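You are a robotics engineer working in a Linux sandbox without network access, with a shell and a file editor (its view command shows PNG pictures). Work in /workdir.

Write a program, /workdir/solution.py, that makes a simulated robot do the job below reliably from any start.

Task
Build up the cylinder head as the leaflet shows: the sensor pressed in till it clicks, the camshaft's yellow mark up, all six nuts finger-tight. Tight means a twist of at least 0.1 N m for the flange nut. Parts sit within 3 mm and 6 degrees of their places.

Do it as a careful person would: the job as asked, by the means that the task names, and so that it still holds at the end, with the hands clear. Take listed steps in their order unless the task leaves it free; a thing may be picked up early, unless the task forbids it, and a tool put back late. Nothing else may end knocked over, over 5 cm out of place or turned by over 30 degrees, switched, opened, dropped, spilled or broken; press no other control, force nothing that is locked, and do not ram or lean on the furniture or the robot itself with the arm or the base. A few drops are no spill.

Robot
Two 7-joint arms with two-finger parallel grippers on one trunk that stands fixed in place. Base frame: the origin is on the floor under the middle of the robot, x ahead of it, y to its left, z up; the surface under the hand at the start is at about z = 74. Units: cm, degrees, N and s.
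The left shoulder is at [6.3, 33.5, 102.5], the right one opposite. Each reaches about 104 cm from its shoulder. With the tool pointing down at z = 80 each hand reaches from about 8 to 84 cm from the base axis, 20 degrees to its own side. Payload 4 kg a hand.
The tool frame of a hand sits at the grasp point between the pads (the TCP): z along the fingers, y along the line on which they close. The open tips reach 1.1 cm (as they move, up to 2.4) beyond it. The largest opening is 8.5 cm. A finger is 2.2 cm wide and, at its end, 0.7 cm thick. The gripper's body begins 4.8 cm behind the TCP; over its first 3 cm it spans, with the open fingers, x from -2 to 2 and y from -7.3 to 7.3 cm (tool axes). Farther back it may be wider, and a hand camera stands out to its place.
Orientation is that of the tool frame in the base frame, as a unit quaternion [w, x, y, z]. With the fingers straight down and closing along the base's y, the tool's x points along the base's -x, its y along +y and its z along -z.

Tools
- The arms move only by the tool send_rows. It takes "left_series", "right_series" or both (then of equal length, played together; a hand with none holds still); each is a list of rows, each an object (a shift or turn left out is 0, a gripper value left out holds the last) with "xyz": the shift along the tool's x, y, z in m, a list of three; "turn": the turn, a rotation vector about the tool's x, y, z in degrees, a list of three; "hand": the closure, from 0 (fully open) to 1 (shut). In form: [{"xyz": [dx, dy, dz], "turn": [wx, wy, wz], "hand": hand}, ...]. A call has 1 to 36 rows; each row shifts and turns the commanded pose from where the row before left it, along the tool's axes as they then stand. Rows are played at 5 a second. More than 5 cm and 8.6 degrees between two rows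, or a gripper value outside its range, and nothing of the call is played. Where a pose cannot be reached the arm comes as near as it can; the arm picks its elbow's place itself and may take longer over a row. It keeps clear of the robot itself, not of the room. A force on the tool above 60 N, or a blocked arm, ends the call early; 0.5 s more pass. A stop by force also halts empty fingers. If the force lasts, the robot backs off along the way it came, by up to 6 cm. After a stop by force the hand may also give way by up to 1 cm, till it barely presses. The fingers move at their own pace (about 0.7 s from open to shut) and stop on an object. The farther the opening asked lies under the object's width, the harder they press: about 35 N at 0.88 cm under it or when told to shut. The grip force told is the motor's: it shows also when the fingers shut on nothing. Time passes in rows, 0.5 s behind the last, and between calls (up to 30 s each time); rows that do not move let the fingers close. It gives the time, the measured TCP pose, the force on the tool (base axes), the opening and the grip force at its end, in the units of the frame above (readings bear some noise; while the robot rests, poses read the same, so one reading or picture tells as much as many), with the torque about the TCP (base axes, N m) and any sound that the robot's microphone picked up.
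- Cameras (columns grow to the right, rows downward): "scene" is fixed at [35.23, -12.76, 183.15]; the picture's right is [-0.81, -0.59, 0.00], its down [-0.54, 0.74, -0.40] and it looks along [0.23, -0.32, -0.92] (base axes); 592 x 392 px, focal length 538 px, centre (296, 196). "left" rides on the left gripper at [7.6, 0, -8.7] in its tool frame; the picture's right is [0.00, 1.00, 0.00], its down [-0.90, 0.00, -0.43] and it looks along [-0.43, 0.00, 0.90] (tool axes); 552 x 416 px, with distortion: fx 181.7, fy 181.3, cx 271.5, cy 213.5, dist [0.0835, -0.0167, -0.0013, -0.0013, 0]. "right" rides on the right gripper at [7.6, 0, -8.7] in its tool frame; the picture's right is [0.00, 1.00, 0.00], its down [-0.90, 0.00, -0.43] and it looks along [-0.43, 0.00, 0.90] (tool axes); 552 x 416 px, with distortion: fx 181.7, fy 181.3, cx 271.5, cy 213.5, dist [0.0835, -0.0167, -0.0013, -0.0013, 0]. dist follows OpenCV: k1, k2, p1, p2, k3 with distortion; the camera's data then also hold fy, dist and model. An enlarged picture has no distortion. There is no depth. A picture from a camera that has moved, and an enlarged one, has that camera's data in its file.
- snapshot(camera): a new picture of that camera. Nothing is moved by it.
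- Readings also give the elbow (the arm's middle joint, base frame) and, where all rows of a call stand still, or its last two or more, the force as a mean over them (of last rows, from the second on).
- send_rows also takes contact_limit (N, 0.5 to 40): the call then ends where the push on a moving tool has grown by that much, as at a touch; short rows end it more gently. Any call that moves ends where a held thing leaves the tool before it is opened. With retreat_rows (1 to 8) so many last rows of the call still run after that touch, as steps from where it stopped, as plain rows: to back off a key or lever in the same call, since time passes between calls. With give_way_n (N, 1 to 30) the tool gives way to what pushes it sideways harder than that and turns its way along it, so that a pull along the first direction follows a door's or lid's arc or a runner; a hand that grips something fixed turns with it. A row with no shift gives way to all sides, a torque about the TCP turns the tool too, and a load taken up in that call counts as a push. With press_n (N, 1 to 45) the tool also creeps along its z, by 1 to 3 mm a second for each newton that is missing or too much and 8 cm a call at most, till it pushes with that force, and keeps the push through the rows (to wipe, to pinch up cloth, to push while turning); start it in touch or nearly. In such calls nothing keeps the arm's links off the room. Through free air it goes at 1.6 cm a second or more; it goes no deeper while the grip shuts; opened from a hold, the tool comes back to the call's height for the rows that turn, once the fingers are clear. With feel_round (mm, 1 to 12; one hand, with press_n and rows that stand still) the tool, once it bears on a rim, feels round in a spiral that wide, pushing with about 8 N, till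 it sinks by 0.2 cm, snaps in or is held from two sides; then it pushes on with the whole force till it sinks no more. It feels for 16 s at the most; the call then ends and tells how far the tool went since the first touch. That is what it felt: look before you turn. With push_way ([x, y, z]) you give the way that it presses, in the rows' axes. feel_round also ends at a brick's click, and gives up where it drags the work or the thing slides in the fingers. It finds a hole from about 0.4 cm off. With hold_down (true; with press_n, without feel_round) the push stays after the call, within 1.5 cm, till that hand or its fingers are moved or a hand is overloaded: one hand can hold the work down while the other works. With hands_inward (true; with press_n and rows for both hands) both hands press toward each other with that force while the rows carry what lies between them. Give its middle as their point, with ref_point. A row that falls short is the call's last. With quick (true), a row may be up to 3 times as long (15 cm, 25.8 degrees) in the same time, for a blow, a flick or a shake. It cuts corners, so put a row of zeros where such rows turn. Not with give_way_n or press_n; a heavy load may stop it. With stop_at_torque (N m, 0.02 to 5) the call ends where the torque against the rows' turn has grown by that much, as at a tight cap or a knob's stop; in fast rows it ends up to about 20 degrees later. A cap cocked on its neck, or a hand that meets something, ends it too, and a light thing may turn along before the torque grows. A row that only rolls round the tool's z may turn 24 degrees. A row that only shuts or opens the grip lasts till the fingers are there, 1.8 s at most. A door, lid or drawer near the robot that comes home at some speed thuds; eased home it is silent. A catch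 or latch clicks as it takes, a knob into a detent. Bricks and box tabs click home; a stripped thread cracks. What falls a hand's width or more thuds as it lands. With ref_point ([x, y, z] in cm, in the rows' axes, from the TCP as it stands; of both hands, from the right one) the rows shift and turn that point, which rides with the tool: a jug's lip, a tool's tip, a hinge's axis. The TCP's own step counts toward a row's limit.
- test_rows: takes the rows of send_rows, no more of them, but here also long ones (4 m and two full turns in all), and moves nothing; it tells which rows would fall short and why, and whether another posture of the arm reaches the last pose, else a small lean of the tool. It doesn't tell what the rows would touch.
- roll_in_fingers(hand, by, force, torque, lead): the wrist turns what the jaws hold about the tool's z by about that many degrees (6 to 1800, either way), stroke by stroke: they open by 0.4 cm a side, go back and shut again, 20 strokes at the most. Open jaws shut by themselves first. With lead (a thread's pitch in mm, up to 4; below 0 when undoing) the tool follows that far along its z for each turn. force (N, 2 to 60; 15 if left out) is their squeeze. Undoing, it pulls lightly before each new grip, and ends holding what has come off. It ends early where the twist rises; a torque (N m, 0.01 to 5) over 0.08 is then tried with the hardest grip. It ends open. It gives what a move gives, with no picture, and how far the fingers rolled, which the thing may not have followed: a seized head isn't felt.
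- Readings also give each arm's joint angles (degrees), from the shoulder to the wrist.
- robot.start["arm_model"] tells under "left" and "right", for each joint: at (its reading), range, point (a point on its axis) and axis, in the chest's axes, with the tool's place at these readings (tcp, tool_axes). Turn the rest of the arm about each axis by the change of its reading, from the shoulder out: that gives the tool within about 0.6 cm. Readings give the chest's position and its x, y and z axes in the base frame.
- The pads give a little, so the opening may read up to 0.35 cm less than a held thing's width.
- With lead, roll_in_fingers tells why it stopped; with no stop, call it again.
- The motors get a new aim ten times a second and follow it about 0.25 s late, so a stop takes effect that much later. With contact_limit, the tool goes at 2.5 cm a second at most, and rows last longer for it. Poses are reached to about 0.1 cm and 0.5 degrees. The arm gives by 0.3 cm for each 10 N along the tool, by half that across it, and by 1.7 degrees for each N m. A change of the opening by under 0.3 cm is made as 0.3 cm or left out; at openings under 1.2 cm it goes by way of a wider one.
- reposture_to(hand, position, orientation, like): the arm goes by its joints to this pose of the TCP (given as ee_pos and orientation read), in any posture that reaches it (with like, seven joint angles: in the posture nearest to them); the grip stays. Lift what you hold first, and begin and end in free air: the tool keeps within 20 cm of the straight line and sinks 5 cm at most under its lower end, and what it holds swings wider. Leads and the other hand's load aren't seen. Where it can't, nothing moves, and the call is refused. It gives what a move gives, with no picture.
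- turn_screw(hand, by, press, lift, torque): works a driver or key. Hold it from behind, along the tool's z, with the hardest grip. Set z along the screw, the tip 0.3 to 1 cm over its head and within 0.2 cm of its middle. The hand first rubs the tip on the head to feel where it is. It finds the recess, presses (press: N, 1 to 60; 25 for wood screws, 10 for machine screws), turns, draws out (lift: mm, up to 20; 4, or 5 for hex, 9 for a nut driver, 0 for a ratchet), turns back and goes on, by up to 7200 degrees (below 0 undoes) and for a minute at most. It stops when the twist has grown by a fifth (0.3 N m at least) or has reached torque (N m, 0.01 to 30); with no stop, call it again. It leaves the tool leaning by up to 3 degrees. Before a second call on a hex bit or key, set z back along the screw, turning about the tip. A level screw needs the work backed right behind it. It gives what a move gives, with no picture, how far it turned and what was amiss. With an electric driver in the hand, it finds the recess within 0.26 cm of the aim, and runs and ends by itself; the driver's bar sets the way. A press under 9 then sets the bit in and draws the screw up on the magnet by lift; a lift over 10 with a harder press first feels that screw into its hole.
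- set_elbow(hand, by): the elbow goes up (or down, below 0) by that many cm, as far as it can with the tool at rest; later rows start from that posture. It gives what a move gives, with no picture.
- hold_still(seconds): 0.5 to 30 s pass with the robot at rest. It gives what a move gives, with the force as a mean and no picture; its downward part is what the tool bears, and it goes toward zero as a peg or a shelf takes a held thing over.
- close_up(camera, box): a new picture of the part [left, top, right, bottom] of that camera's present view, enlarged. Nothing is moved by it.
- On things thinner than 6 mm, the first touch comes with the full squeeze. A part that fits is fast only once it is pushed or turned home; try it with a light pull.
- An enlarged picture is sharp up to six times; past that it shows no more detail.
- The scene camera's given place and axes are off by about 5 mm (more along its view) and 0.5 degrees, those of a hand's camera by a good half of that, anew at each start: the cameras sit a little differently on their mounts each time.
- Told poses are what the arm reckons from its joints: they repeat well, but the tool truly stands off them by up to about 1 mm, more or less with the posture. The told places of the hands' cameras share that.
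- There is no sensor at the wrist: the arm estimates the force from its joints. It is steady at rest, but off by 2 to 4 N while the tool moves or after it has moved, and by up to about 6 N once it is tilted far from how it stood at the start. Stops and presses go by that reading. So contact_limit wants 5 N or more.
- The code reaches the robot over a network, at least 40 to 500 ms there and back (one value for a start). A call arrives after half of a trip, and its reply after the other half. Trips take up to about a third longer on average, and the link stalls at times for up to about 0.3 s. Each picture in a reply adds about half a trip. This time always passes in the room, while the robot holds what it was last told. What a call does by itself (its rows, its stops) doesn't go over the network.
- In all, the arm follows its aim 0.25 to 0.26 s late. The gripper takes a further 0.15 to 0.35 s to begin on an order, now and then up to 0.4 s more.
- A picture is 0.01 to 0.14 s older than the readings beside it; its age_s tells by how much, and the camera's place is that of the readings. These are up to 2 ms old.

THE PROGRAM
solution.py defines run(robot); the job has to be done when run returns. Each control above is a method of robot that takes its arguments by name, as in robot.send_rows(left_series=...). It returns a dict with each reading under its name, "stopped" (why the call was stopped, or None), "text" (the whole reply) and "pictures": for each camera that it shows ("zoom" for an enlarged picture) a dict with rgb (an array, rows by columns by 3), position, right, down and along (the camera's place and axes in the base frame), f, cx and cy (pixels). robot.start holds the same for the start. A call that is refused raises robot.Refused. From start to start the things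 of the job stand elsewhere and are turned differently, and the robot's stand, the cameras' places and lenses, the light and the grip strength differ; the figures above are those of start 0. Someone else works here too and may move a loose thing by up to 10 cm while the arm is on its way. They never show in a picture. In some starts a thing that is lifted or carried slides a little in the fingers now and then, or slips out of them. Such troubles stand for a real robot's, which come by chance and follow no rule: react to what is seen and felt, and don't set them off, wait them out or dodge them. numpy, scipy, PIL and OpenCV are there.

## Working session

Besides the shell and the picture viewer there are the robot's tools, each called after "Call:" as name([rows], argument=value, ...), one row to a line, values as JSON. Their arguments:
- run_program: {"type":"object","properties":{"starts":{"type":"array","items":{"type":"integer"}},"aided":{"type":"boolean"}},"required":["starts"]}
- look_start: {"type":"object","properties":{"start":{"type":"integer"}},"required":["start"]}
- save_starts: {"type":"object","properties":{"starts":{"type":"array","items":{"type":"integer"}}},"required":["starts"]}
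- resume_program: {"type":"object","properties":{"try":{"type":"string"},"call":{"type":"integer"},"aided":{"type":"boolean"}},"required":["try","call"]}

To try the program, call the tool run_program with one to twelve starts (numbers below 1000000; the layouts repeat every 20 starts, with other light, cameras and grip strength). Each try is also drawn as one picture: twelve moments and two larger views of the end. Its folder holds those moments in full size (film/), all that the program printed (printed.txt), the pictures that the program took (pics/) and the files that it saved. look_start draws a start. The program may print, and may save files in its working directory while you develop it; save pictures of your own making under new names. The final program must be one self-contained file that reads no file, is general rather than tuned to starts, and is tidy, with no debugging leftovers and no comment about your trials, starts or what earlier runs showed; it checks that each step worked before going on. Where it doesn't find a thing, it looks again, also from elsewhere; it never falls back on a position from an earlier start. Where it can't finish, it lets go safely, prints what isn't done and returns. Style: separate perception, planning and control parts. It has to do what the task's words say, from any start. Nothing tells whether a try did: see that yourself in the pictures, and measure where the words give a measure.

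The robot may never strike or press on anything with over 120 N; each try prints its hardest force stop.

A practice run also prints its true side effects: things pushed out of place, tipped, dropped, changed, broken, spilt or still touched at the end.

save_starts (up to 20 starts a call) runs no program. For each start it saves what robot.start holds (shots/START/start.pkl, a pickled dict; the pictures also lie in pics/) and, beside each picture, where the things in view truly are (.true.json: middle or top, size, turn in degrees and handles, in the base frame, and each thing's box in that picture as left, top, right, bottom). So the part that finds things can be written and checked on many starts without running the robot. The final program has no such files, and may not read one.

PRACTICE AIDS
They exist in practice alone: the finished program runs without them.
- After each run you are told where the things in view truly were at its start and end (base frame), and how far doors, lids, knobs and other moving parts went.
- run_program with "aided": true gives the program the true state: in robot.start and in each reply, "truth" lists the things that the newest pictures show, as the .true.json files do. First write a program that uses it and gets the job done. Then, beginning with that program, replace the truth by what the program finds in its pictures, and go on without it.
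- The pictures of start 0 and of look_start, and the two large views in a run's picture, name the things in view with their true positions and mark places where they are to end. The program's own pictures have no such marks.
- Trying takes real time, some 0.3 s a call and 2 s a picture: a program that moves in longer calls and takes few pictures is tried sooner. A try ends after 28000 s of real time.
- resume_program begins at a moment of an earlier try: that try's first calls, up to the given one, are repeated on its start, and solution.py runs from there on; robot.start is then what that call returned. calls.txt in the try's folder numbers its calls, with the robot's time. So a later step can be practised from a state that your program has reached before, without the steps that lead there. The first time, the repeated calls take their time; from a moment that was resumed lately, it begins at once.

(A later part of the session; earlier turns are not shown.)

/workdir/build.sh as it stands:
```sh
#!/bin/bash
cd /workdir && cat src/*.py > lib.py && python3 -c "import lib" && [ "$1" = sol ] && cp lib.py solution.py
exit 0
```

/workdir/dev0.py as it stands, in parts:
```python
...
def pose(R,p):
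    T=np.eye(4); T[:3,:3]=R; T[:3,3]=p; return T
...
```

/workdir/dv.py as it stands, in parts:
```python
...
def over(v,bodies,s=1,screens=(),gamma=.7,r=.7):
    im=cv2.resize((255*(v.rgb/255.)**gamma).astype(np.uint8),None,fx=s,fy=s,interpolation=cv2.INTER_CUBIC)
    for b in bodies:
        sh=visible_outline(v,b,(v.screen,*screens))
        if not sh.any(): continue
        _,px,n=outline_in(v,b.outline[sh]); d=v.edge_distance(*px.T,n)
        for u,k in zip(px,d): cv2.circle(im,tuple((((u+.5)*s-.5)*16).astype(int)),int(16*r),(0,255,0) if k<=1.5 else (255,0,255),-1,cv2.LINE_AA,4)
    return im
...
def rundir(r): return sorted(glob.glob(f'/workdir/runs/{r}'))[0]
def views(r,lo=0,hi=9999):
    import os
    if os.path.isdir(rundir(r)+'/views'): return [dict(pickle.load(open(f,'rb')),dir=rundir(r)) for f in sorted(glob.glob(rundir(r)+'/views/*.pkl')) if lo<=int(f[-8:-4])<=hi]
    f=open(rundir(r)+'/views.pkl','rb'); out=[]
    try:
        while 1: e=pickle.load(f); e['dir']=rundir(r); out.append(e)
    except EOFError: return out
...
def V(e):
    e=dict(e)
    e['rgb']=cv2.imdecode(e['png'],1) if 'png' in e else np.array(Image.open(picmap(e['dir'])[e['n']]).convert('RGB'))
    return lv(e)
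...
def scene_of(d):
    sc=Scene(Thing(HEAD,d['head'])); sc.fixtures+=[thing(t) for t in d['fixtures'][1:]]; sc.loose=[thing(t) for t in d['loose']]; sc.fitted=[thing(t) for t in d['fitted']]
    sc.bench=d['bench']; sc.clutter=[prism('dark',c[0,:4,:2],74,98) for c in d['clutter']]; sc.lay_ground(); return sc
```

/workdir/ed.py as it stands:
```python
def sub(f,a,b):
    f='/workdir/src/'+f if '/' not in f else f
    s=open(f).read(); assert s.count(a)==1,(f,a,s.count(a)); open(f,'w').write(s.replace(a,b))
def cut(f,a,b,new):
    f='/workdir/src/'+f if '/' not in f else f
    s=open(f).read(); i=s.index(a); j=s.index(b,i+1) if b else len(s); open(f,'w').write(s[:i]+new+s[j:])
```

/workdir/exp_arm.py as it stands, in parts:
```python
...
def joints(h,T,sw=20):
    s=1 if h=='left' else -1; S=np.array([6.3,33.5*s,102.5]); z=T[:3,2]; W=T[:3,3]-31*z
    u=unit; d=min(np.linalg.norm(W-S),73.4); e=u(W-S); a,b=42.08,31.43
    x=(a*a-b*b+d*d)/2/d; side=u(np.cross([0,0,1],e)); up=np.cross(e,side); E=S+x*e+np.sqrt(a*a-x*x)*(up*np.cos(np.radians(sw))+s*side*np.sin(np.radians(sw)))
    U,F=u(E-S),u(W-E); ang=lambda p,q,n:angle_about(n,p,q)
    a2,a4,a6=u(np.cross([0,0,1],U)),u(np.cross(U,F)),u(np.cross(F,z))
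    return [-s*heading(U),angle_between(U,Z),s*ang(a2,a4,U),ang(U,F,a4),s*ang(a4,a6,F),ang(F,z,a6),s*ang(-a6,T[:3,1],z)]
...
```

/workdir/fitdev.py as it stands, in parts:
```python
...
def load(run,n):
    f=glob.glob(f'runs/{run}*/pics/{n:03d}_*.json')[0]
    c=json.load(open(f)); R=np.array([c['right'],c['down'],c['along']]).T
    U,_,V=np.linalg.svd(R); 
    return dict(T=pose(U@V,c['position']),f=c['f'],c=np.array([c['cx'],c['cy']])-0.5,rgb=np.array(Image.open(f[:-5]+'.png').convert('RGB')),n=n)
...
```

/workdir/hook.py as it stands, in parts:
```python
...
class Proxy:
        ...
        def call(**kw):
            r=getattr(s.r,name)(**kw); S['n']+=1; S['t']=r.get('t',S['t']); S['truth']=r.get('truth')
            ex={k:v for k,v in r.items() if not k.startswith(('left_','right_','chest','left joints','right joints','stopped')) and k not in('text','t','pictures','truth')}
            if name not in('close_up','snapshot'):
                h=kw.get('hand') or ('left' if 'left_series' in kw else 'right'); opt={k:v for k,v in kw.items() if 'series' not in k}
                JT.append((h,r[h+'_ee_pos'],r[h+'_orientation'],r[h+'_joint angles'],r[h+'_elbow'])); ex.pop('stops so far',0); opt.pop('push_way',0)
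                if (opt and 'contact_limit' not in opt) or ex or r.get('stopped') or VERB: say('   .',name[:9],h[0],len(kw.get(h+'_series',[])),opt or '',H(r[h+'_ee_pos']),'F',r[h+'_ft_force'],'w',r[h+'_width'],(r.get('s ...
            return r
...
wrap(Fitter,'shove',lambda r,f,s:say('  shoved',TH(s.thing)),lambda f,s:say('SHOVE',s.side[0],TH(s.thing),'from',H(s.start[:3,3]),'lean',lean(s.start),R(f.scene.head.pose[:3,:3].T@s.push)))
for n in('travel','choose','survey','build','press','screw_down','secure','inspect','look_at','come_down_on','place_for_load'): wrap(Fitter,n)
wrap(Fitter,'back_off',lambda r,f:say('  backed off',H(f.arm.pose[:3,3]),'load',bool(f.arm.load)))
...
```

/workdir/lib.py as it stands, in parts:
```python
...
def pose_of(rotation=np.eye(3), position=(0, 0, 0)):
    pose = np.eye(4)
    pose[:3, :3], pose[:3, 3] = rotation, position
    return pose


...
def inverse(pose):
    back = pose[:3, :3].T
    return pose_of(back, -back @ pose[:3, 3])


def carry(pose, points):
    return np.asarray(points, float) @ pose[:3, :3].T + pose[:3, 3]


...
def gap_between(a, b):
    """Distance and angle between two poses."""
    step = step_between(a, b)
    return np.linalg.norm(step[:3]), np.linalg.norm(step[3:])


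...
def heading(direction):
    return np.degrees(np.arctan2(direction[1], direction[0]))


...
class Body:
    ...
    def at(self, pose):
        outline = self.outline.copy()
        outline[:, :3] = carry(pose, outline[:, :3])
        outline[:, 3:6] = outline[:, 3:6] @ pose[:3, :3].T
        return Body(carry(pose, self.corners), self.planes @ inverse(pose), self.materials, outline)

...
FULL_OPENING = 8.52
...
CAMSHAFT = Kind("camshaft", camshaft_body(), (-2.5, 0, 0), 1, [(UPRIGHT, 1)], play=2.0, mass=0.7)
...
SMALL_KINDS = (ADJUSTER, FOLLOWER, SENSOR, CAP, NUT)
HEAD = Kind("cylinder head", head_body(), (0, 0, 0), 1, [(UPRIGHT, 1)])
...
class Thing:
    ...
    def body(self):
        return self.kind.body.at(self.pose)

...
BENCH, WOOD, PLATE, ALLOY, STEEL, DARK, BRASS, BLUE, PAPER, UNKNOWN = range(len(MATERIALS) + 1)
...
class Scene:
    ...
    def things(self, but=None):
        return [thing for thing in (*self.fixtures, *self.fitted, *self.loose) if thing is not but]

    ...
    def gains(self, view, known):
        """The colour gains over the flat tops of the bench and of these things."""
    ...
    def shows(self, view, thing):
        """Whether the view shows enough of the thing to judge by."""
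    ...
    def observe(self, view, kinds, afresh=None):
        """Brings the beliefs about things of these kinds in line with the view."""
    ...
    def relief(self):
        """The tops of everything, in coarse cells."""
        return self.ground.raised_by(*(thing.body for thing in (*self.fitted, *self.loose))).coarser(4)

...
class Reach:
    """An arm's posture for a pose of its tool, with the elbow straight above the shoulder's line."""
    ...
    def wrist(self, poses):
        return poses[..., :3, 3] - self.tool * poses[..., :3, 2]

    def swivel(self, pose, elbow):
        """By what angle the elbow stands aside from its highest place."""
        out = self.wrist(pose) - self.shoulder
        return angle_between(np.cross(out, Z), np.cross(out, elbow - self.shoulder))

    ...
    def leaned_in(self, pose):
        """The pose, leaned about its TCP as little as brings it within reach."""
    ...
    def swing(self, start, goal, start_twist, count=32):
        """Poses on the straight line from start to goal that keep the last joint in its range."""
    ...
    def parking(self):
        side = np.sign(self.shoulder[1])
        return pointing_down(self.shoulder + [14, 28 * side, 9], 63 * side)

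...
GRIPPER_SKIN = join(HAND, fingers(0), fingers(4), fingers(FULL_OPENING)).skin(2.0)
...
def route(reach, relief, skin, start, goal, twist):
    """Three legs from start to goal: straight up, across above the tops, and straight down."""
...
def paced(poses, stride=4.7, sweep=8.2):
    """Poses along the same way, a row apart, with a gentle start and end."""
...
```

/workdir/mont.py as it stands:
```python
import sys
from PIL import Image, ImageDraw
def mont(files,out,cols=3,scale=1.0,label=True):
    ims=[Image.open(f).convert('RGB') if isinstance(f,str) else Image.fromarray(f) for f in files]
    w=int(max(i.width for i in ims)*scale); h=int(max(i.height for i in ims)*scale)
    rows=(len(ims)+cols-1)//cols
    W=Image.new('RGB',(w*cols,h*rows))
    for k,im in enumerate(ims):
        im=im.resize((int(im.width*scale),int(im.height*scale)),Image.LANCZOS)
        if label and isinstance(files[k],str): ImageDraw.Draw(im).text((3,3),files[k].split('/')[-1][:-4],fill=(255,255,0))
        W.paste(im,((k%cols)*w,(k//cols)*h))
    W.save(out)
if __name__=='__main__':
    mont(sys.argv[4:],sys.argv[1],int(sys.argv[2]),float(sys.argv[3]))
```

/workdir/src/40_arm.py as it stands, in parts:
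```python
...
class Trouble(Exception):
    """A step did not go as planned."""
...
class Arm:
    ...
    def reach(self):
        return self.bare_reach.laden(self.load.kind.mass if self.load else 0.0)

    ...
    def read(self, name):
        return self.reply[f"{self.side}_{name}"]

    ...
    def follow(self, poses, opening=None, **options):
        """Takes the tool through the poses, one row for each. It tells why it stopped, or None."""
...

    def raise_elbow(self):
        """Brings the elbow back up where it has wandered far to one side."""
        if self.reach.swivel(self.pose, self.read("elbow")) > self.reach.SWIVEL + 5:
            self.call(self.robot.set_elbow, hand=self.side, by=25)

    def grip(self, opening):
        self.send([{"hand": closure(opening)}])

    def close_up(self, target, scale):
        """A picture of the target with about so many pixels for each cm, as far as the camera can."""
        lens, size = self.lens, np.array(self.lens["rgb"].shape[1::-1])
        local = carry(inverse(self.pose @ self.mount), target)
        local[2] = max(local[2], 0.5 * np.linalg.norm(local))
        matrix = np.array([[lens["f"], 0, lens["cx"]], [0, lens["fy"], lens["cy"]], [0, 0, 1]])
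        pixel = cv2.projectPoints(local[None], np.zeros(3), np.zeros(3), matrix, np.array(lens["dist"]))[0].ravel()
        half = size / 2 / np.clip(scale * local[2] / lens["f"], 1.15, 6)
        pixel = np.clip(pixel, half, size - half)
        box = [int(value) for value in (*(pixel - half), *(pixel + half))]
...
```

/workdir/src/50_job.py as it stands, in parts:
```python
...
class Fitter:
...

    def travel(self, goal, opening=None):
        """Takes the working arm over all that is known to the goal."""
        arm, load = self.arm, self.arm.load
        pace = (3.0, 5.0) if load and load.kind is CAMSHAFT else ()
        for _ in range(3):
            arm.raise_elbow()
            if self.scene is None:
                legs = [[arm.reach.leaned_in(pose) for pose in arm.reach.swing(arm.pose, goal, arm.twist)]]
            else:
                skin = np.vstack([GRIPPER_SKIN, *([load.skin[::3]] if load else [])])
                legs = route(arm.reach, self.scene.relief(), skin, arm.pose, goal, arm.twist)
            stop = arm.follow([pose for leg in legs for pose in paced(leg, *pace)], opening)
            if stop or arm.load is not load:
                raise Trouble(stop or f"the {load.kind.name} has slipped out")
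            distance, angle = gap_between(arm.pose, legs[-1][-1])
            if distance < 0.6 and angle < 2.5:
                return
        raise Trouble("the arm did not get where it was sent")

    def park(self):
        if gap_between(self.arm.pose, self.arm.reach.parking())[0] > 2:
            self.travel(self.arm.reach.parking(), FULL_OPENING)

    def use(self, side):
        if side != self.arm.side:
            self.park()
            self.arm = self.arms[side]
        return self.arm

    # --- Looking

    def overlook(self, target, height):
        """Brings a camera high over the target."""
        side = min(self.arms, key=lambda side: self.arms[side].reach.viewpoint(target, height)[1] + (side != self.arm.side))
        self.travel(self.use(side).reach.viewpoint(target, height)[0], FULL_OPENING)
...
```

Call:
run_program(starts=[44,47,64,31], aided=true)

```text
start 44: the program ran to its end; ended at 93 s after 77 calls; force stops 0; side effects: none; picture: runs/025_start44/film.png
truly, at the start (base frame, cm): lash adjuster middle [50.4, 39.9, 75.8], turned -163.0 degrees; roller follower middle [64.3, 60.7, 74.9], turned -18.0 degrees; lash adjuster middle [53.0, 27.5, 75.8], turned 70.0 degrees; roller follower middle [59.5, 50.5, 75.8], turned 28.0 degrees; lash adjuster middle [53.5, 49.9, 75.8], turned 170.0 degrees; roller follower middle [54.4, 59.0, 74.9], turned -80.0 degrees; lash adjuster middle [55.6, 23.5, 75.8], turned 33.0 degrees; roller follower middle [53.5, 41.3, 74.7], turned 2.0 degrees; camshaft middle [65.0, 2.2, 76.7], turned -1.0 degrees; bearing cap middle [69.3, -12.6, 74.9], turned -77.0 degrees; bearing cap middle [64.3, -19.3, 74.9], turned 88.0 degrees; bearing cap middle [84.2, -14.2, 74.9], turned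 67.0 degrees; flange nut middle [73.6, -36.7, 74.6], turned 173.0 degrees; flange nut middle [81.7, -2.9, 74.6], turned -49.0 degrees; flange nut middle [59.5, -26.8, 74.6], turned -104.0 degrees; flange nut middle [52.8, 9.3, 74.6], turned 100.0 degrees
truly, at the end (base frame, cm): lash adjuster middle [50.4, 39.9, 75.8], turned -163.0 degrees; roller follower middle [64.3, 60.7, 74.9], turned -18.0 degrees; lash adjuster middle [53.0, 27.5, 75.8], turned 70.0 degrees; roller follower middle [59.5, 50.5, 75.8], turned 28.0 degrees; lash adjuster middle [53.5, 49.9, 75.8], turned 170.0 degrees; roller follower middle [54.4, 59.0, 74.9], turned -80.0 degrees; lash adjuster middle [55.6, 23.5, 75.8], turned 33.0 degrees; roller follower middle [53.5, 41.3, 74.7], turned 2.0 degrees; camshaft middle [65.0, 2.2, 76.7], turned -1.0 degrees; bearing cap middle [69.3, -12.6, 74.9], turned -77.0 degrees; bearing cap middle [64.3, -19.3, 74.9], turned 88.0 degrees; bearing cap middle [84.2, -14.2, 74.9], turned 67.0 degrees; flange nut middle [73.6, -36.7, 74.6], turned 173.0 degrees; flange nut middle [81.7, -2.9, 74.6], turned -49.0 degrees; flange nut middle [59.5, -26.8, 74.6], turned -104.0 degrees; flange nut middle [52.8, 9.3, 74.6], turned 100.0 degrees

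start 47: the program ran to its end; ended at 84 s after 54 calls; force stops 0; side effects: none; picture: runs/025_start47/film.png
truly, at the start (base frame, cm): lash adjuster middle [46.4, 68.4, 75.8], turned -119.0 degrees; roller follower middle [40.7, 72.9, 74.9], turned 50.0 degrees; lash adjuster middle [30.6, 73.9, 75.8], turned 162.0 degrees; roller follower middle [40.3, 56.5, 75.7], turned -84.0 degrees; lash adjuster middle [51.8, 56.3, 75.8], turned -104.0 degrees; roller follower middle [29.5, 85.1, 74.9], turned -33.0 degrees; lash adjuster middle [50.6, 64.7, 75.8], turned 10.0 degrees; roller follower middle [12.5, 67.8, 74.9], turned -66.0 degrees; camshaft middle [43.7, 34.0, 76.2], turned 130.0 degrees; bearing cap middle [72.1, 22.6, 74.9], turned 145.0 degrees; bearing cap middle [62.2, 52.2, 74.9], turned -19.0 degrees; bearing cap middle [78.9, 9.4, 74.9], turned 31.0 degrees; flange nut middle [67.8, 43.3, 74.6], turned -147.0 degrees; flange nut middle [68.5, 7.2, 74.6], turned -154.0 degrees; flange nut middle [76.1, 42.9, 74.6], turned 53.0 degrees; flange nut middle [73.0, 40.9, 74.6], turned -73.0 degrees
truly, at the end (base frame, cm): lash adjuster middle [46.4, 68.4, 75.8], turned -119.0 degrees; roller follower middle [40.7, 72.9, 74.9], turned 50.0 degrees; lash adjuster middle [30.6, 73.9, 75.8], turned 162.0 degrees; roller follower middle [40.3, 56.5, 75.7], turned -84.0 degrees; lash adjuster middle [51.8, 56.3, 75.8], turned -104.0 degrees; roller follower middle [29.5, 85.1, 74.9], turned -33.0 degrees; lash adjuster middle [50.6, 64.7, 75.8], turned 10.0 degrees; roller follower middle [12.5, 67.8, 74.9], turned -66.0 degrees; camshaft middle [43.7, 34.0, 76.2], turned 130.0 degrees; bearing cap middle [72.1, 22.6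, 74.9], turned 145.0 degrees; bearing cap middle [62.2, 52.2, 74.9], turned -19.0 degrees; bearing cap middle [78.9, 9.4, 74.9], turned 31.0 degrees; flange nut middle [67.8, 43.3, 74.6], turned -147.0 degrees; flange nut middle [68.5, 7.2, 74.6], turned -154.0 degrees; flange nut middle [76.1, 42.9, 74.6], turned 53.0 degrees; flange nut middle [73.0, 40.9, 74.6], turned -73.0 degrees

start 64: the program ran to its end; ended at 68 s after 37 calls; force stops 0; side effects: none; picture: runs/025_start64/film.png
truly, at the start (base frame, cm): lash adjuster middle [50.4, 39.9, 75.8], turned -163.0 degrees; roller follower middle [64.3, 60.7, 74.9], turned -18.0 degrees; lash adjuster middle [53.0, 27.5, 75.8], turned 70.0 degrees; roller follower middle [59.5, 50.5, 75.8], turned 28.0 degrees; lash adjuster middle [53.5, 49.9, 75.8], turned 170.0 degrees; roller follower middle [54.4, 59.0, 74.9], turned -80.0 degrees; lash adjuster middle [55.6, 23.5, 75.8], turned 33.0 degrees; roller follower middle [53.5, 41.3, 74.7], turned 2.0 degrees; camshaft middle [65.0, 2.2, 76.7], turned -1.0 degrees; bearing cap middle [69.3, -12.6, 74.9], turned -77.0 degrees; bearing cap middle [64.3, -19.3, 74.9], turned 88.0 degrees; bearing cap middle [84.2, -14.2, 74.9], turned 67.0 degrees; flange nut middle [73.6, -36.7, 74.6], turned 173.0 degrees; flange nut middle [81.7, -2.9, 74.6], turned -49.0 degrees; flange nut middle [59.5, -26.8, 74.6], turned -104.0 degrees; flange nut middle [52.8, 9.3, 74.6], turned 100.0 degrees
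truly, at the end (base frame, cm): lash adjuster middle [50.4, 39.9, 75.8], turned -163.0 degrees; roller follower middle [64.3, 60.7, 74.9], turned -18.0 degrees; lash adjuster middle [53.0, 27.5, 75.8], turned 70.0 degrees; roller follower middle [59.5, 50.5, 75.8], turned 28.0 degrees; lash adjuster middle [53.5, 49.9, 75.8], turned 170.0 degrees; roller follower middle [54.4, 59.0, 74.9], turned -80.0 degrees; lash adjuster middle [55.6, 23.5, 75.8], turned 33.0 degrees; roller follower middle [53.5, 41.3, 74.7], turned 2.0 degrees; camshaft middle [65.0, 2.2, 76.7], turned -1.0 degrees; bearing cap middle [69.3, -12.6, 74.9], turned -77.0 degrees; bearing cap middle [64.3, -19.3, 74.9], turned 88.0 degrees; bearing cap middle [84.2, -14.2, 74.9], turned 67.0 degrees; flange nut middle [73.6, -36.7, 74.6], turned 173.0 degrees; flange nut middle [81.7, -2.9, 74.6], turned -49.0 degrees; flange nut middle [59.5, -26.8, 74.6], turned -104.0 degrees; flange nut middle [52.8, 9.3, 74.6], turned 100.0 degrees
EXC Trouble('the arm did not get where it was sent')

start 31: the program ran to its end; ended at 74 s after 46 calls; force stops 0; side effects: none; picture: runs/025_start31/film.png
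truly, at the start (base frame, cm): lash adjuster middle [52.0, 1.0, 75.8], turned 178.0 degrees; roller follower middle [53.8, 15.8, 74.9], turned -10.0 degrees; lash adjuster middle [83.2, 3.4, 75.8], turned 116.0 degrees; roller follower middle [81.9, 18.2, 74.9], turned 89.0 degrees; lash adjuster middle [52.5, 21.6, 75.8], turned -48.0 degrees; roller follower middle [78.9, 44.2, 74.9], turned -128.0 degrees; lash adjuster middle [53.8, 6.8, 75.8], turned -153.0 degrees; roller follower middle [82.3, 9.7, 74.9], turned -126.0 degrees; camshaft middle [66.3, -21.0, 78.1], turned -179.0 degrees; bearing cap middle [74.0, -49.6, 74.9], turned 40.0 degrees; bearing cap middle [59.5, -48.2, 74.9], turned 74.0 degrees; bearing cap middle [56.7, -35.7, 74.9], turned 70.0 degrees; flange nut middle [50.4, -29.9, 74.6], turned 142.0 degrees; flange nut middle [76.9, -8.1, 74.6], turned 3.0 degrees; flange nut middle [76.3, -28.4, 74.6], turned -37.0 degrees; flange nut middle [86.7, -23.5, 74.6], turned -124.0 degrees
truly, at the end (base frame, cm): lash adjuster middle [52.0, 1.0, 75.8], turned 178.0 degrees; roller follower middle [53.8, 15.8, 74.9], turned -10.0 degrees; lash adjuster middle [83.2, 3.4, 75.8], turned 116.0 degrees; roller follower middle [81.9, 18.2, 74.9], turned 89.0 degrees; lash adjuster middle [52.5, 21.6, 75.8], turned -48.0 degrees; roller follower middle [78.9, 44.2, 74.9], turned -128.0 degrees; lash adjuster middle [53.8, 6.8, 75.8], turned -153.0 degrees; roller follower middle [82.3, 9.7, 74.9], turned -126.0 degrees; camshaft middle [66.3, -21.0, 78.1], turned -179.0 degrees; bearing cap middle [74.0, -49.6, 74.9], turned 40.0 degrees; bearing cap middle [59.5, -48.2, 74.9], turned 74.0 degrees; bearing cap middle [56.7, -35.7, 74.9], turned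 70.0 degrees; flange nut middle [50.4, -29.9, 74.6], turned 142.0 degrees; flange nut middle [76.9, -8.1, 74.6], turned 3.0 degrees; flange nut middle [76.3, -28.4, 74.6], turned -37.0 degrees; flange nut middle [86.7, -23.5, 74.6], turned -124.0 degrees
```

```bash
cd /workdir && for s in 44 47 64 31; do echo == $s; cut -c1-260 runs/025_start$s/log.txt | head -30; done
```

```text
== 44
[   7   20.4]   head s 0.85 1673 [-0.1, 0.14, -0.01, -0.01, 0.0, 0.04]
[   7   20.4]   head s 0.86 1672 [0.0, -0.0, 0.01, -0.01, 0.0, -0.0]
[   7   20.4]   head s 0.86 1671 [0.0, 0.0, 0.01, -0.01, 0.0, 0.0]
[  12   22.5]   swept [0.0, 2.0] 3
[  17   26.4]   swept [-34.0, 2.0] 3
[  24   34.6]   swept [36.0, 2.0] 4
[  28   43.7]   swept [-17.0, 14.0] 1
[  34   47.0]   swept [17.0, 14.0] 4
[  38   51.2]   swept [-17.0, -9.0] 2
[  44   54.7]   swept [17.0, -9.0] 4
[  48   58.5]   swept [-0.0, 16.0] 2
[  54   61.7]   swept [0.0, -11.0] 4
[  58   66.0]   swept [-34.0, 20.0] 2
[  64   75.5]   swept [36.0, 20.0] 3
[  71   84.2]   swept [-52.0, 0.0] 4
[  77   92.0]   swept [54.0, 0.0] 3
[  77   92.0] SURVEY [65.98, 16.49, 74.0] -90.09 {'head': 1, 'leaflet': 1, 'tray': 1, 'rest': 1, 'block': 1, 'cap': 12, 'nut': 6, 'follower': 5, 'adjuster': 4, 'sensor': 1} clutter [] cal [True, True] cpu 31
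[  77   92.0] END real 129 cpu 31
== 47
[   7   16.6]   head s 0.86 1665 [0.04, -0.28, 0.08, -0.01, 0.0, -0.2]
[   7   16.6]   head s 0.85 1662 [-0.01, 0.02, -0.0, -0.01, 0.0, -0.0]
[   7   16.6]   head s 0.85 1662 [0.0, 0.0, -0.0, -0.01, 0.0, 0.0]
[  12   18.9]   swept [-0.0, 2.0] 3
[  18   24.0]   swept [-34.0, 2.0] 4
[  23   33.0]   swept [36.0, 2.0] 3
[  27   39.2]   swept [-17.0, 14.0] 2
[  29   43.9]   swept [17.0, 14.0] 0
[  32   47.7]   swept [-17.0, -9.0] 1
[  34   51.9]   swept [17.0, -9.0] 0
[  37   55.1]   swept [-0.0, 16.0] 1
[  39   58.9]   swept [-0.0, -11.0] 0
[  43   63.3]   swept [-34.0, 20.0] 2
[  48   69.3]   swept [36.0, 20.0] 3
[  52   76.2]   swept [-52.0, 0.0] 2
[  54   83.4]   swept [54.0, 0.0] 0
[  54   83.4] SURVEY [49.1, 44.19, 74.0] -45.05 {'head': 1, 'leaflet': 1, 'tray': 1, 'block': 1, 'rest': 1, 'follower': 3, 'adjuster': 5, 'cap': 3, 'nut': 6, 'sensor': 1, 'camshaft': 1} clutter [] cal [True, True] cpu 12
[  54   83.4] END real 90 cpu 12
== 64
[   1    2.5]    . set_elbow l 0 {'hand': 'left', 'by': 25} [43.91, 31.95, 109.69] F [-0.3, -0.7, 0.5] w 8.53  {'left hand out of reach, approached as far as the arm can': 'row 1'}
[   8   23.2]   head s 0.84 1677 [-1.02, 0.6, 0.04, 0.0, -0.0, 0.16]
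[   8   23.2]   head s 0.84 1677 [0.0, 0.0, 0.01, 0.0, -0.0, 0.0]
[   8   23.2]   head s 0.84 1677 [-0.0, -0.0, 0.01, 0.0, -0.0, 0.0]
[   9   25.6]    . set_elbow l 0 {'hand': 'left', 'by': 25} [-0.5, -4.08, 27.85] F [-0.1, -0.4, 0.2] w 8.53  {'left hand out of reach, approached as far as the arm can': 'row 1'}
[  14   27.1]   swept [0.0, 2.0] 3
[  20   34.3]   swept [-34.0, 2.0] 4
[  28   45.5]   swept [36.0, 2.0] 5
[  31   57.9]   swept [-17.0, 14.0] 0
[  32   59.9]    . set_elbow l 0 {'hand': 'left', 'by': 25} [-16.97, 8.26, 25.79] F [-0.6, -0.1, -0.7] w 8.53  {'left hand out of reach, approached as far as the arm can': 'row 1'}
[  33   63.5]    . send_rows l 11  [3.66, 7.82, 25.6] F [-1.4, 0.5, -1.7] w 8.53  {'left hand out of reach, approached as far as the arm can': 'row 7 (row 7: joint 1 at its end (1 is at the shoulder); short by 3.8 cm and 3.0 degrees)'}
[  34   64.6]    . set_elbow l 0 {'hand': 'left', 'by': 25} [3.66, 7.83, 25.64] F [-1.4, 0.0, -0.2] w 8.53  {'left hand out of reach, approached as far as the arm can': 'row 1'}
[  35   65.7]    . send_rows l 7  [3.82, 7.75, 25.58] F [-0.2, 0.5, 0.2] w 8.53  {'left hand out of reach, approached as far as the arm can': 'row 2 (row 2: joint 1 at its end (1 is at the shoulder); short by 1.6 cm and 1.0 degrees)'}
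[  36   66.6]    . set_elbow l 0 {'hand': 'left', 'by': 25} [3.81, 7.76, 25.61] F [-0.3, 0.7, 0.1] w 8.53  {'left hand out of reach, approached as far as the arm can': 'row 1'}
[  37   67.7]    . send_rows l 7  [3.97, 7.77, 25.53] F [-0.4, 0.8, 0.5] w 8.53  {'left hand out of reach, approached as far as the arm can': 'row 2 (row 2: joint 1 at its end (1 is at the shoulder); short by 1.6 cm and 1.0 degrees)'}
[  37   67.7] TROUBLE travel the arm did not get where it was sent
[  37   67.7] Traceback (most recent call last):
  File "/workdir/hook.py", line 85, in main
    try: (fn or lib.run)(Proxy(robot))
         ~~~~~~~~~~~~~~~^^^^^^^^^^^^^^
  File "solution.py", line 5, in job
    f.search([s for st in steps for s in st])
    ~~~~~~~~^^^^^^^^^^^^^^^^^^^^^^^^^^^^^^^^^
  File "/workdir/hook.py", line 37, in g
    try: r=f(*a,**k)
           ~^^^^^^^^
  File "/workdir/lib.py", line 2051, in search
    wide, closer = self.sweep(place)
                   ~~~~~~~~~~^^^^^^^
  File "/workdir/hook.py", line 37, in g
== 31
[   3   10.3]    . set_elbow r 0 {'hand': 'right', 'by': 25} [46.6, -27.96, 108.76] F [0.3, 0.3, 1.8] w 8.52  {'right hand out of reach, approached as far as the arm can': 'row 1'}
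[   8   24.5]   head s 0.87 1705 [0.04, -1.07, 0.0, -0.01, 0.0, -0.05]
[   8   24.5]   head s 0.86 1704 [0.0, -0.02, 0.0, -0.01, 0.0, -0.0]
[   8   24.5]   head s 0.86 1704 [-0.0, 0.0, 0.0, -0.01, 0.0, -0.0]
[  15   26.9]   swept [0.0, 2.0] 5
[  22   38.9]   swept [-34.0, 2.0] 4
[  31   48.6]   swept [36.0, 2.0] 6
[  39   60.1]   swept [-17.0, 14.0] 5
[  46   72.0]   swept [17.0, 14.0] 4
[  46   72.0] SURVEY [66.01, 1.38, 74.0] -89.92 {'head': 1, 'leaflet': 1, 'tray': 1, 'block': 1, 'rest': 1, 'camshaft': 1, 'follower': 4, 'adjuster': 4, 'sensor': 1, 'nut': 6, 'cap': 3} clutter [] cal [True, True] cpu 11
[  46   72.0] END real 84 cpu 11
```

View /workdir/runs/025_start44/pics/000_scene.png

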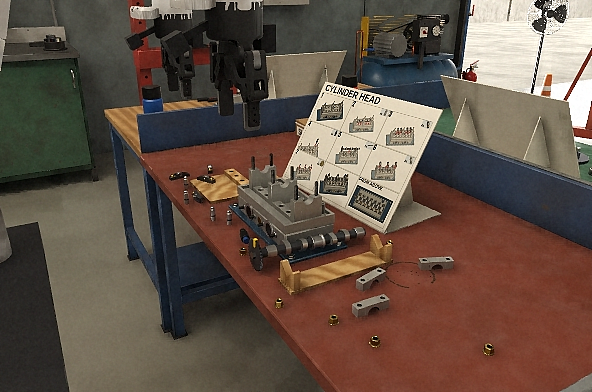

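```bash
cd /workdir && export OMP_NUM_THREADS=1 && cat > c3.py <<'E'
from dv import *
np.set_printoptions(suppress=True,precision=0,linewidth=200)
d=rundir(sys.argv[1]); st=pickle.load(open(d+'/start.pkl','rb')); J=pickle.load(open(d+'/joints.pkl','rb'))
R={a:Reach(st,a) for a in('left','right')}
J=[(h,st[h+'_ee_pos'],st[h+'_orientation'],st[h+'_joint angles'],st[h+'_elbow']) for h in R]+J
for h,p,q,j,e in J[int(sys.argv[2]):int(sys.argv[3])]:
    T=pose_of(Rotation.from_quat([*q[1:],q[0]]).as_matrix(),p); w=R[h].wrist(T)-R[h].shoulder
    print(h[0],np.array(p),np.array(j),'elbow',np.array(e)-R[h].shoulder,'wrist',w,'sw',round(R[h].swivel(T,np.array(e))))
print({h:np.array(st['arm_model'][h]['range']).tolist() for h in R})
E
python3 c3.py 025_start64 0 30; python3 c3.py 025_start31 0 9;  python3 c3.py 025_start44 0 9
```

```text
l [ 44.  32. 110.] [129. -47.  70.  88.  45. 105. 128.] elbow [20. 23. 29.] wrist [38. -1. 38.] sw 73
r [ 45. -10. 105.] [  9.  22. -31.  80.  12.  80. 139.] elbow [16.  2. 39.] wrist [39. 23. 34.] sw 16
l [ 44.  32. 110.] [130. -14. 118.  88.  13.  85. 167.] elbow [ 7.  7. 41.] wrist [38. -1. 38.] sw 16
l [ 20.  61. 111.] [ 73.   2. 142.  95.  -1.  86.   6.] elbow [ 2. -1. 42.] wrist [14. 28. 40.] sw 5
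r [ 20. -61. 111.] [-46.  -0.  18.  94.   0.  86.   1.] elbow [-0. -0. 42.] wrist [ 14. -28.  40.] sw 1
l [ 62.  17. 102.] [164. -39. 124.  73.  36.  72. -23.] elbow [26.  6. 33.] wrist [ 50. -14.  30.] sw 36
l [ 62.  17. 102.] [175. -33. 147.  73.  19.  67. -11.] elbow [23.  0. 36.] wrist [ 50. -14.  30.] sw 18
l [ 63.  18. 100.] [173. -34. 145.  75.  22.  65. -14.] elbow [24.  1. 35.] wrist [ 50. -13.  28.] sw 20
l [ 63.  49. 100.] [141. -35. 143.  75.  24.  65. -14.] elbow [20. 14. 35.] wrist [50. 14. 28.] sw 21
l [ 20.  61. 111.] [ 87.   1. 156.  95.  -1.  86.   6.] elbow [ 2. -1. 42.] wrist [14. 28. 40.] sw 4
r [ 63. -21. 100.] [  2.  32. -17.  75.  11.  63.  -8.] elbow [22.  0. 36.] wrist [51. 11. 28.] sw 12
r [ 20. -61. 111.] [-47.  -0.  17.  94.  -0.  86.   1.] elbow [-0. -0. 42.] wrist [ 14. -28.  40.] sw 1
l [ 74.  34. 100.] [162. -52. 134.  47.  38.  80. -15.] elbow [32.  9. 26.] wrist [62.  0. 28.] sw 37
l [ 74.  34. 100.] [168. -48. 152.  47.  22.  77.  -8.] elbow [31.  5. 28.] wrist [62.  0. 28.] sw 20
l [ 74.  13. 100.] [175. -66.  92.  43.  77.  93. -23.] elbow [38.  2. 18.] wrist [ 61. -18.  27.] sw 80
l [ 74.  13. 100.] [175. -65.  95.  43.  74.  92. -23.] elbow [38.  2. 18.] wrist [ 61. -18.  27.] sw 77
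l [ 74.  13. 100.] [175. -65.  95.  43.  74.  92. -23.] elbow [38.  2. 18.] wrist [ 61. -18.  27.] sw 77
l [ 74.  13. 100.] [175. -65.  95.  43.  74.  92. -23.] elbow [38.  2. 18.] wrist [ 61. -18.  27.] sw 77
l [ 74.  13. 100.] [176. -65.  95.  43.  75.  92. -23.] elbow [38.  2. 18.] wrist [ 61. -18.  27.] sw 77
{'left': [[-175.0, 175.0], [-126.0, 126.0], [-175.0, 175.0], [2.0, 145.0], [-175.0, 175.0], [-117.0, 117.0], [-175.0, 175.0]], 'right': [[-175.0, 175.0], [-126.0, 126.0], [-175.0, 175.0], [2.0, 145.0], [-175.0, 175.0], [-117.0, 117.0], [-175.0, 175.0]]}
l [ 44.  15. 111.] [  6.  16. -27.  78.   8.  88. 147.] elbow [12. -1. 40.] wrist [ 38. -18.  39.] sw 11
r [ 47. -28. 109.] [-40.  35. -85.  82.  35.  94. 139.] elbow [ 17. -16.  35.] wrist [41.  5. 37.] sw 49
l [ 20.  61. 111.] [-45.  -0.  18.  94.   0.  86.   0.] elbow [-0.  0. 42.] wrist [14. 28. 40.] sw 1
r [ 47. -28. 109.] [-18.  16. -34.  83.   9.  84. 164.] elbow [11. -4. 41.] wrist [41.  5. 37.] sw 13
r [ 20. -61. 112.] [-55.  -0.   9.  94.  -0.  86.   1.] elbow [-1. -0. 42.] wrist [ 14. -28.  40.] sw 1
r [ 64.  -1. 102.] [ 17.  46. -29.  49.  22.  78. -11.] elbow [29.  8. 30.] wrist [53. 29. 30.] sw 25
r [ 63.  -1. 100.] [ 17.  44. -29.  56.  22.  73. -12.] elbow [28.  8. 31.] wrist [51. 29. 28.] sw 24
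r [ 20. -61. 111.] [-55.  -0.   9.  95.   0.  86.   0.] elbow [-1. -0. 42.] wrist [ 14. -28.  40.] sw 1
l [ 62.  35. 100.] [ -8.  29. -10.  79.   7.  61.  -5.] elbow [20.  3. 37.] wrist [50.  2. 28.] sw 7
{'left': [[-175.0, 175.0], [-126.0, 126.0], [-175.0, 175.0], [2.0, 145.0], [-175.0, 175.0], [-117.0, 117.0], [-175.0, 175.0]], 'right': [[-175.0, 175.0], [-126.0, 126.0], [-175.0, 175.0], [2.0, 145.0], [-175.0, 175.0], [-117.0, 117.0], [-175.0, 175.0]]}
l [ 47.  27. 106.] [ -8.  17. -23.  86.   7.  79. 165.] elbow [12.  2. 40.] wrist [41. -6. 34.] sw 10
r [ 45. -11. 109.] [ 12.  20. -26.  76.   9.  86. 143.] elbow [14.  2. 40.] wrist [39. 22. 37.] sw 13
l [ 20.  61. 112.] [-45.  -0.  18.  94.   0.  86.   1.] elbow [-1.  0. 42.] wrist [14. 28. 40.] sw 1
r [ 20. -61. 111.] [-42.  -0.  21.  94.   0.  86.   1.] elbow [-0. -0. 42.] wrist [ 14. -28.  40.] sw 1
l [ 62.  18. 102.] [  5.  32. -18.  72.  12.  66.  -8.] elbow [22. -1. 36.] wrist [ 50. -14.  30.] sw 12
l [ 63.  18. 100.] [  4.  32. -18.  74.  11.  63.  -8.] elbow [22. -1. 36.] wrist [ 50. -13.  28.] sw 12
l [ 63.  49. 100.] [-20.  32.  -8.  73.   5.  63.  -3.] elbow [21.  8. 36.] wrist [50. 14. 28.] sw 6
l [ 20.  61. 111.] [-52.  -0.  11.  94.  -0.  86.   1.] elbow [-0.  0. 42.] wrist [14. 28. 40.] sw 1
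r [ 62. -21. 100.] [  4.  31. -14.  76.   9.  62.  -7.] elbow [22.  1. 36.] wrist [50. 11. 27.] sw 10
{'left': [[-175.0, 175.0], [-126.0, 126.0], [-175.0, 175.0], [2.0, 145.0], [-175.0, 175.0], [-117.0, 117.0], [-175.0, 175.0]], 'right': [[-175.0, 175.0], [-126.0, 126.0], [-175.0, 175.0], [2.0, 145.0], [-175.0, 175.0], [-117.0, 117.0], [-175.0, 175.0]]}
```

```bash
cd /workdir && export OMP_NUM_THREADS=1 && python3 - <<'E'
from ed import *
cut('40_arm.py','    def raise_elbow(self):','    def grip(','''    def raise_elbow(self):
        """Brings the elbow back up where it has wandered far to one side."""
        if self.reach.swivel(self.pose, self.read("elbow")) > self.reach.SWIVEL + 5:
            self.call(self.robot.set_elbow, hand=self.side, by=25)

    @property
    def winding(self):
        """How far the upper arm is turned about itself."""
        return abs(self.read("joint angles")[2])

    def unwind(self):
        """Turns the first and the third joint back against each other, which an upright upper arm allows."""
        first, second, third, *others = self.read("joint angles")
        self.call(self.robot.reposture_to, hand=self.side, position=self.read("ee_pos"),
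                  orientation=self.read("orientation"), like=[first - third, second, 0.0, *others])

''')
cut('50_job.py','    def travel(self','    def use(','''    def travel(self, goal, opening=None):
        """Takes the working arm to the goal; by way of its parking place, if it has wound itself up."""
        self.arm.raise_elbow()
        if self.arm.winding > 85:
            self.park()
        self.cross(goal, opening)

    def cross(self, goal, opening):
        """Takes the working arm over all that is known to the goal."""
        arm, load = self.arm, self.arm.load
        pace = (3.0, 5.0) if load and load.kind is CAMSHAFT else ()
        for _ in range(3):
            if self.scene is None:
                legs = [[arm.reach.leaned_in(pose) for pose in arm.reach.swing(arm.pose, goal, arm.twist)]]
            else:
                skin = np.vstack([GRIPPER_SKIN, *([load.skin[::3]] if load else [])])
                legs = route(arm.reach, self.scene.relief(), skin, arm.pose, goal, arm.twist)
            stop = arm.follow([pose for leg in legs for pose in paced(leg, *pace)], opening)
            if stop or arm.load is not load:
                raise Trouble(stop or f"the {load.kind.name} has slipped out")
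            distance, angle = gap_between(arm.pose, legs[-1][-1])
            if distance < 0.6 and angle < 2.5:
                return
            arm.raise_elbow()
        raise Trouble("the arm did not get where it was sent")

    def park(self):
        arm = self.arm
        if gap_between(arm.pose, arm.reach.parking())[0] > 2:
            self.cross(arm.reach.parking(), None if arm.load else FULL_OPENING)
        if arm.winding > 30:
            arm.unwind()

''')
sub('./hook.py',"for n in('travel',","for n in('cross','travel',")
E
./build.sh
cat > c4.py <<'E'
from dv import *
L=views(sys.argv[1]); W=[e for e in L if e['tag'][0]=='sweep' and e['f']<330]
print([(e['n'],round(e['f'])) for e in L])
ims=[]
for i in map(int,sys.argv[2:]):
    e=[e for e in L if e['n']==i][0]; im=(255*(V(e).rgb/255.)**.7).astype(np.uint8); cv2.putText(im,str(i),(5,20),0,.7,(255,255,0),2); ims.append(im)
while len(ims)%3: ims.append(ims[0]*0)
Image.fromarray(np.vstack([np.hstack(ims[i:i+3]) for i in range(0,len(ims),3)])).save('v/m.png')
E
python3 c4.py 025_start44 9 20 30 40 46 50
```

```text
[(7, 435), (9, 263), (10, 522), (11, 589), (12, 552), (14, 263), (15, 589), (16, 553), (17, 590), (20, 257), (21, 477), (22, 558), (23, 529), (24, 476), (27, 263), (28, 646), (30, 264), (31, 619), (32, 536), (33, 559), (34, 556), (36, 262), (37, 544), (38, 554), (40, 263), (41, 495), (42, 501), (43, 568), (44, 548), (46, 262), (47, 554), (48, 646), (50, 262), (51, 538), (52, 576), (53, 486), (54, 552), (56, 261), (57, 500), (58, 607), (61, 259), (62, 546), (63, 592), (64, 569), (67, 261), (68, 577), (69, 581), (70, 571), (71, 481), (74, 261), (75, 543), (76, 514), (77, 598)]
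```

View /workdir/v/m.png

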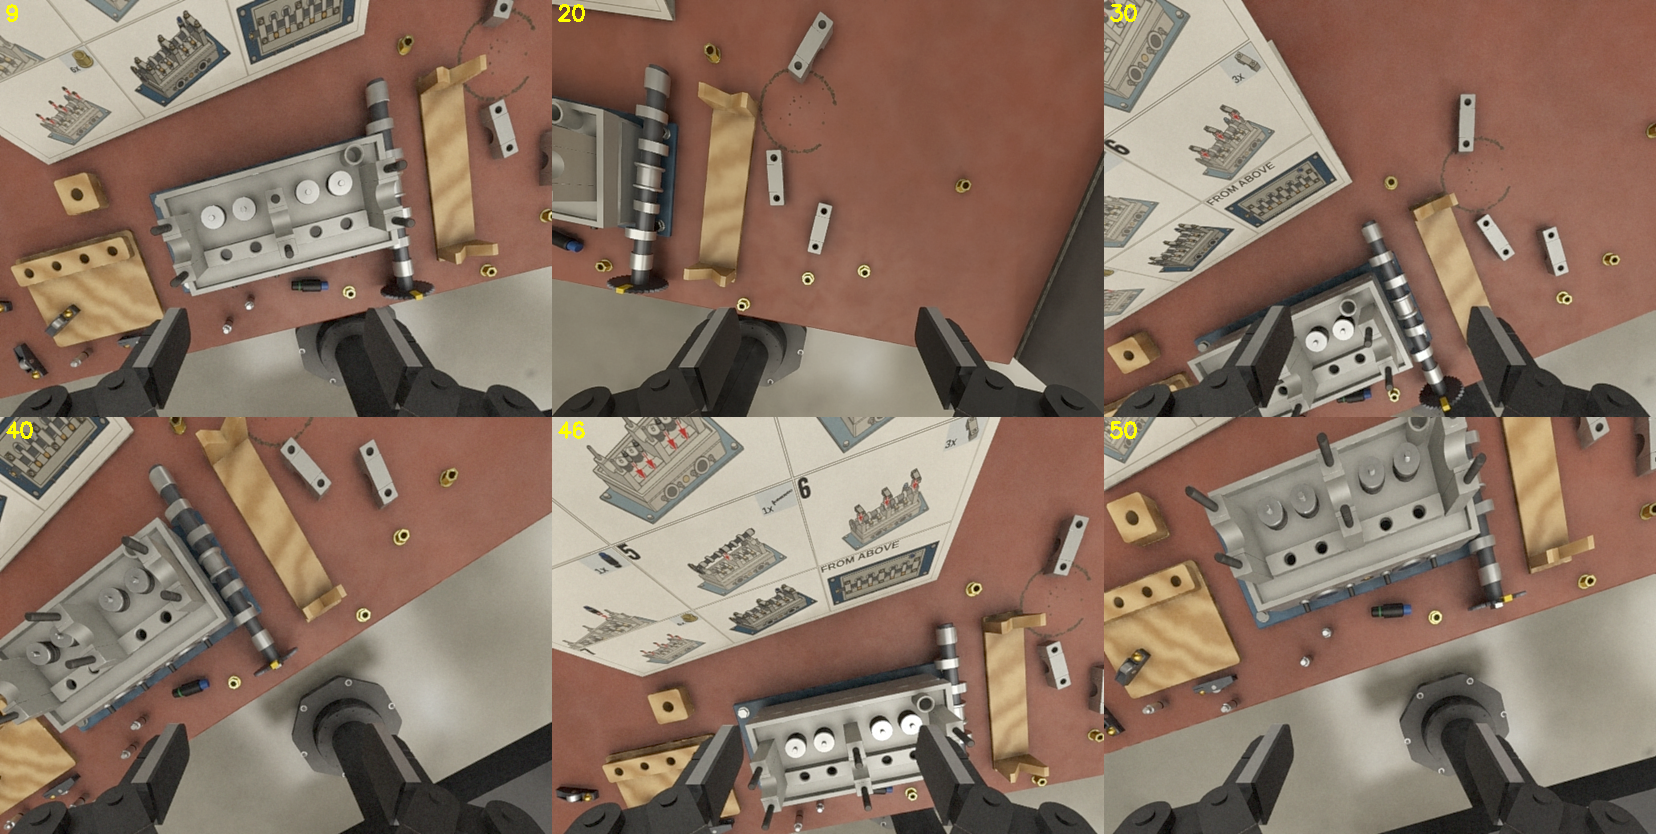

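```bash
cd /workdir && export OMP_NUM_THREADS=1 && cat > c5.py <<'E'
from dv import *
import lib
np.set_printoptions(suppress=True,precision=2,linewidth=200)
run=sys.argv[1]; L=views(run); sc0=pickle.load(open(rundir(run)+'/scene.pkl','rb'))
kinds={'c':(CAMSHAFT,),'s':SMALL_KINDS}[sys.argv[2]]
def wrap(o,n,f):
    g=getattr(o,n)
    def h(*a,**k): r=g(*a,**k); f(r,*a); return r
    setattr(o,n,h)
HH=lambda p:carry(inverse(sc.head.pose),p).round(1).tolist()
TH=lambda t:t and f"{t.kind.name[-6:]}{HH(t.middle)} up{t.pose[2,:3].round(2).tolist()} yaw{heading(sc.head.pose[:3,:3].T@t.pose[:3,0]):.0f} s{t.support:.2f}/{t.samples}"
wrap(Scene,'recognise',lambda r,s,v,g,k,p:print(' recognise',len(p),p.mean(0).round(),'->',TH(r),r and s.shows(v,r)))
if len(sys.argv)>4:
    wrap(Scene,'settle',lambda r,*a:print('    settle',TH(r)))
    wrap(lib,'stands_out',lambda r,*a:print('    stands',r))
    wrap(lib,'match_colours',lambda r,v,g,b,p,*a:len(p)==5 and print('   match',round(r[0][0],1),HH(r[0][1][:3,3])))
ims=[]
for n in map(int,sys.argv[3].split(',')):
    e=[e for e in L if e['n']==n][0]; v=V(e); sc=scene_of(sc0); sc.loose=[t for t in sc.loose if t.kind is CAMSHAFT and kinds is SMALL_KINDS]
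    g=sc.gains(v,sc.things()); print('view',n); sc.observe(v,kinds)
    ims+=[over(v,[t.body for t in sc.loose],1,[HEAD.body.at(sc.head.pose)]),np.dstack([np.uint8(g[UNKNOWN]*80)]*2+[np.uint8(~g.any(0))*120])]
while len(ims)%4: ims.append(ims[0]*0)
Image.fromarray(np.vstack([np.hstack(ims[i:i+4]) for i in range(0,len(ims),4)])).save('v/m.png')
E
python3 c5.py 025_start44 c 20,40 v | head -50
```

```text
view 20
 recognise 3443 [ 83. 281.] -> None None
 recognise 1549 [275. 335.] -> None None
 recognise 1465 [258.  47.] -> None None
 recognise 1271 [104.  93.] -> None None
view 40
 recognise 4456 [380. 209.] -> None None
 recognise 1308 [305.  50.] -> None None
 recognise 1265 [378.  55.] -> None None
 recognise 1179 [169.  76.] -> None None
```

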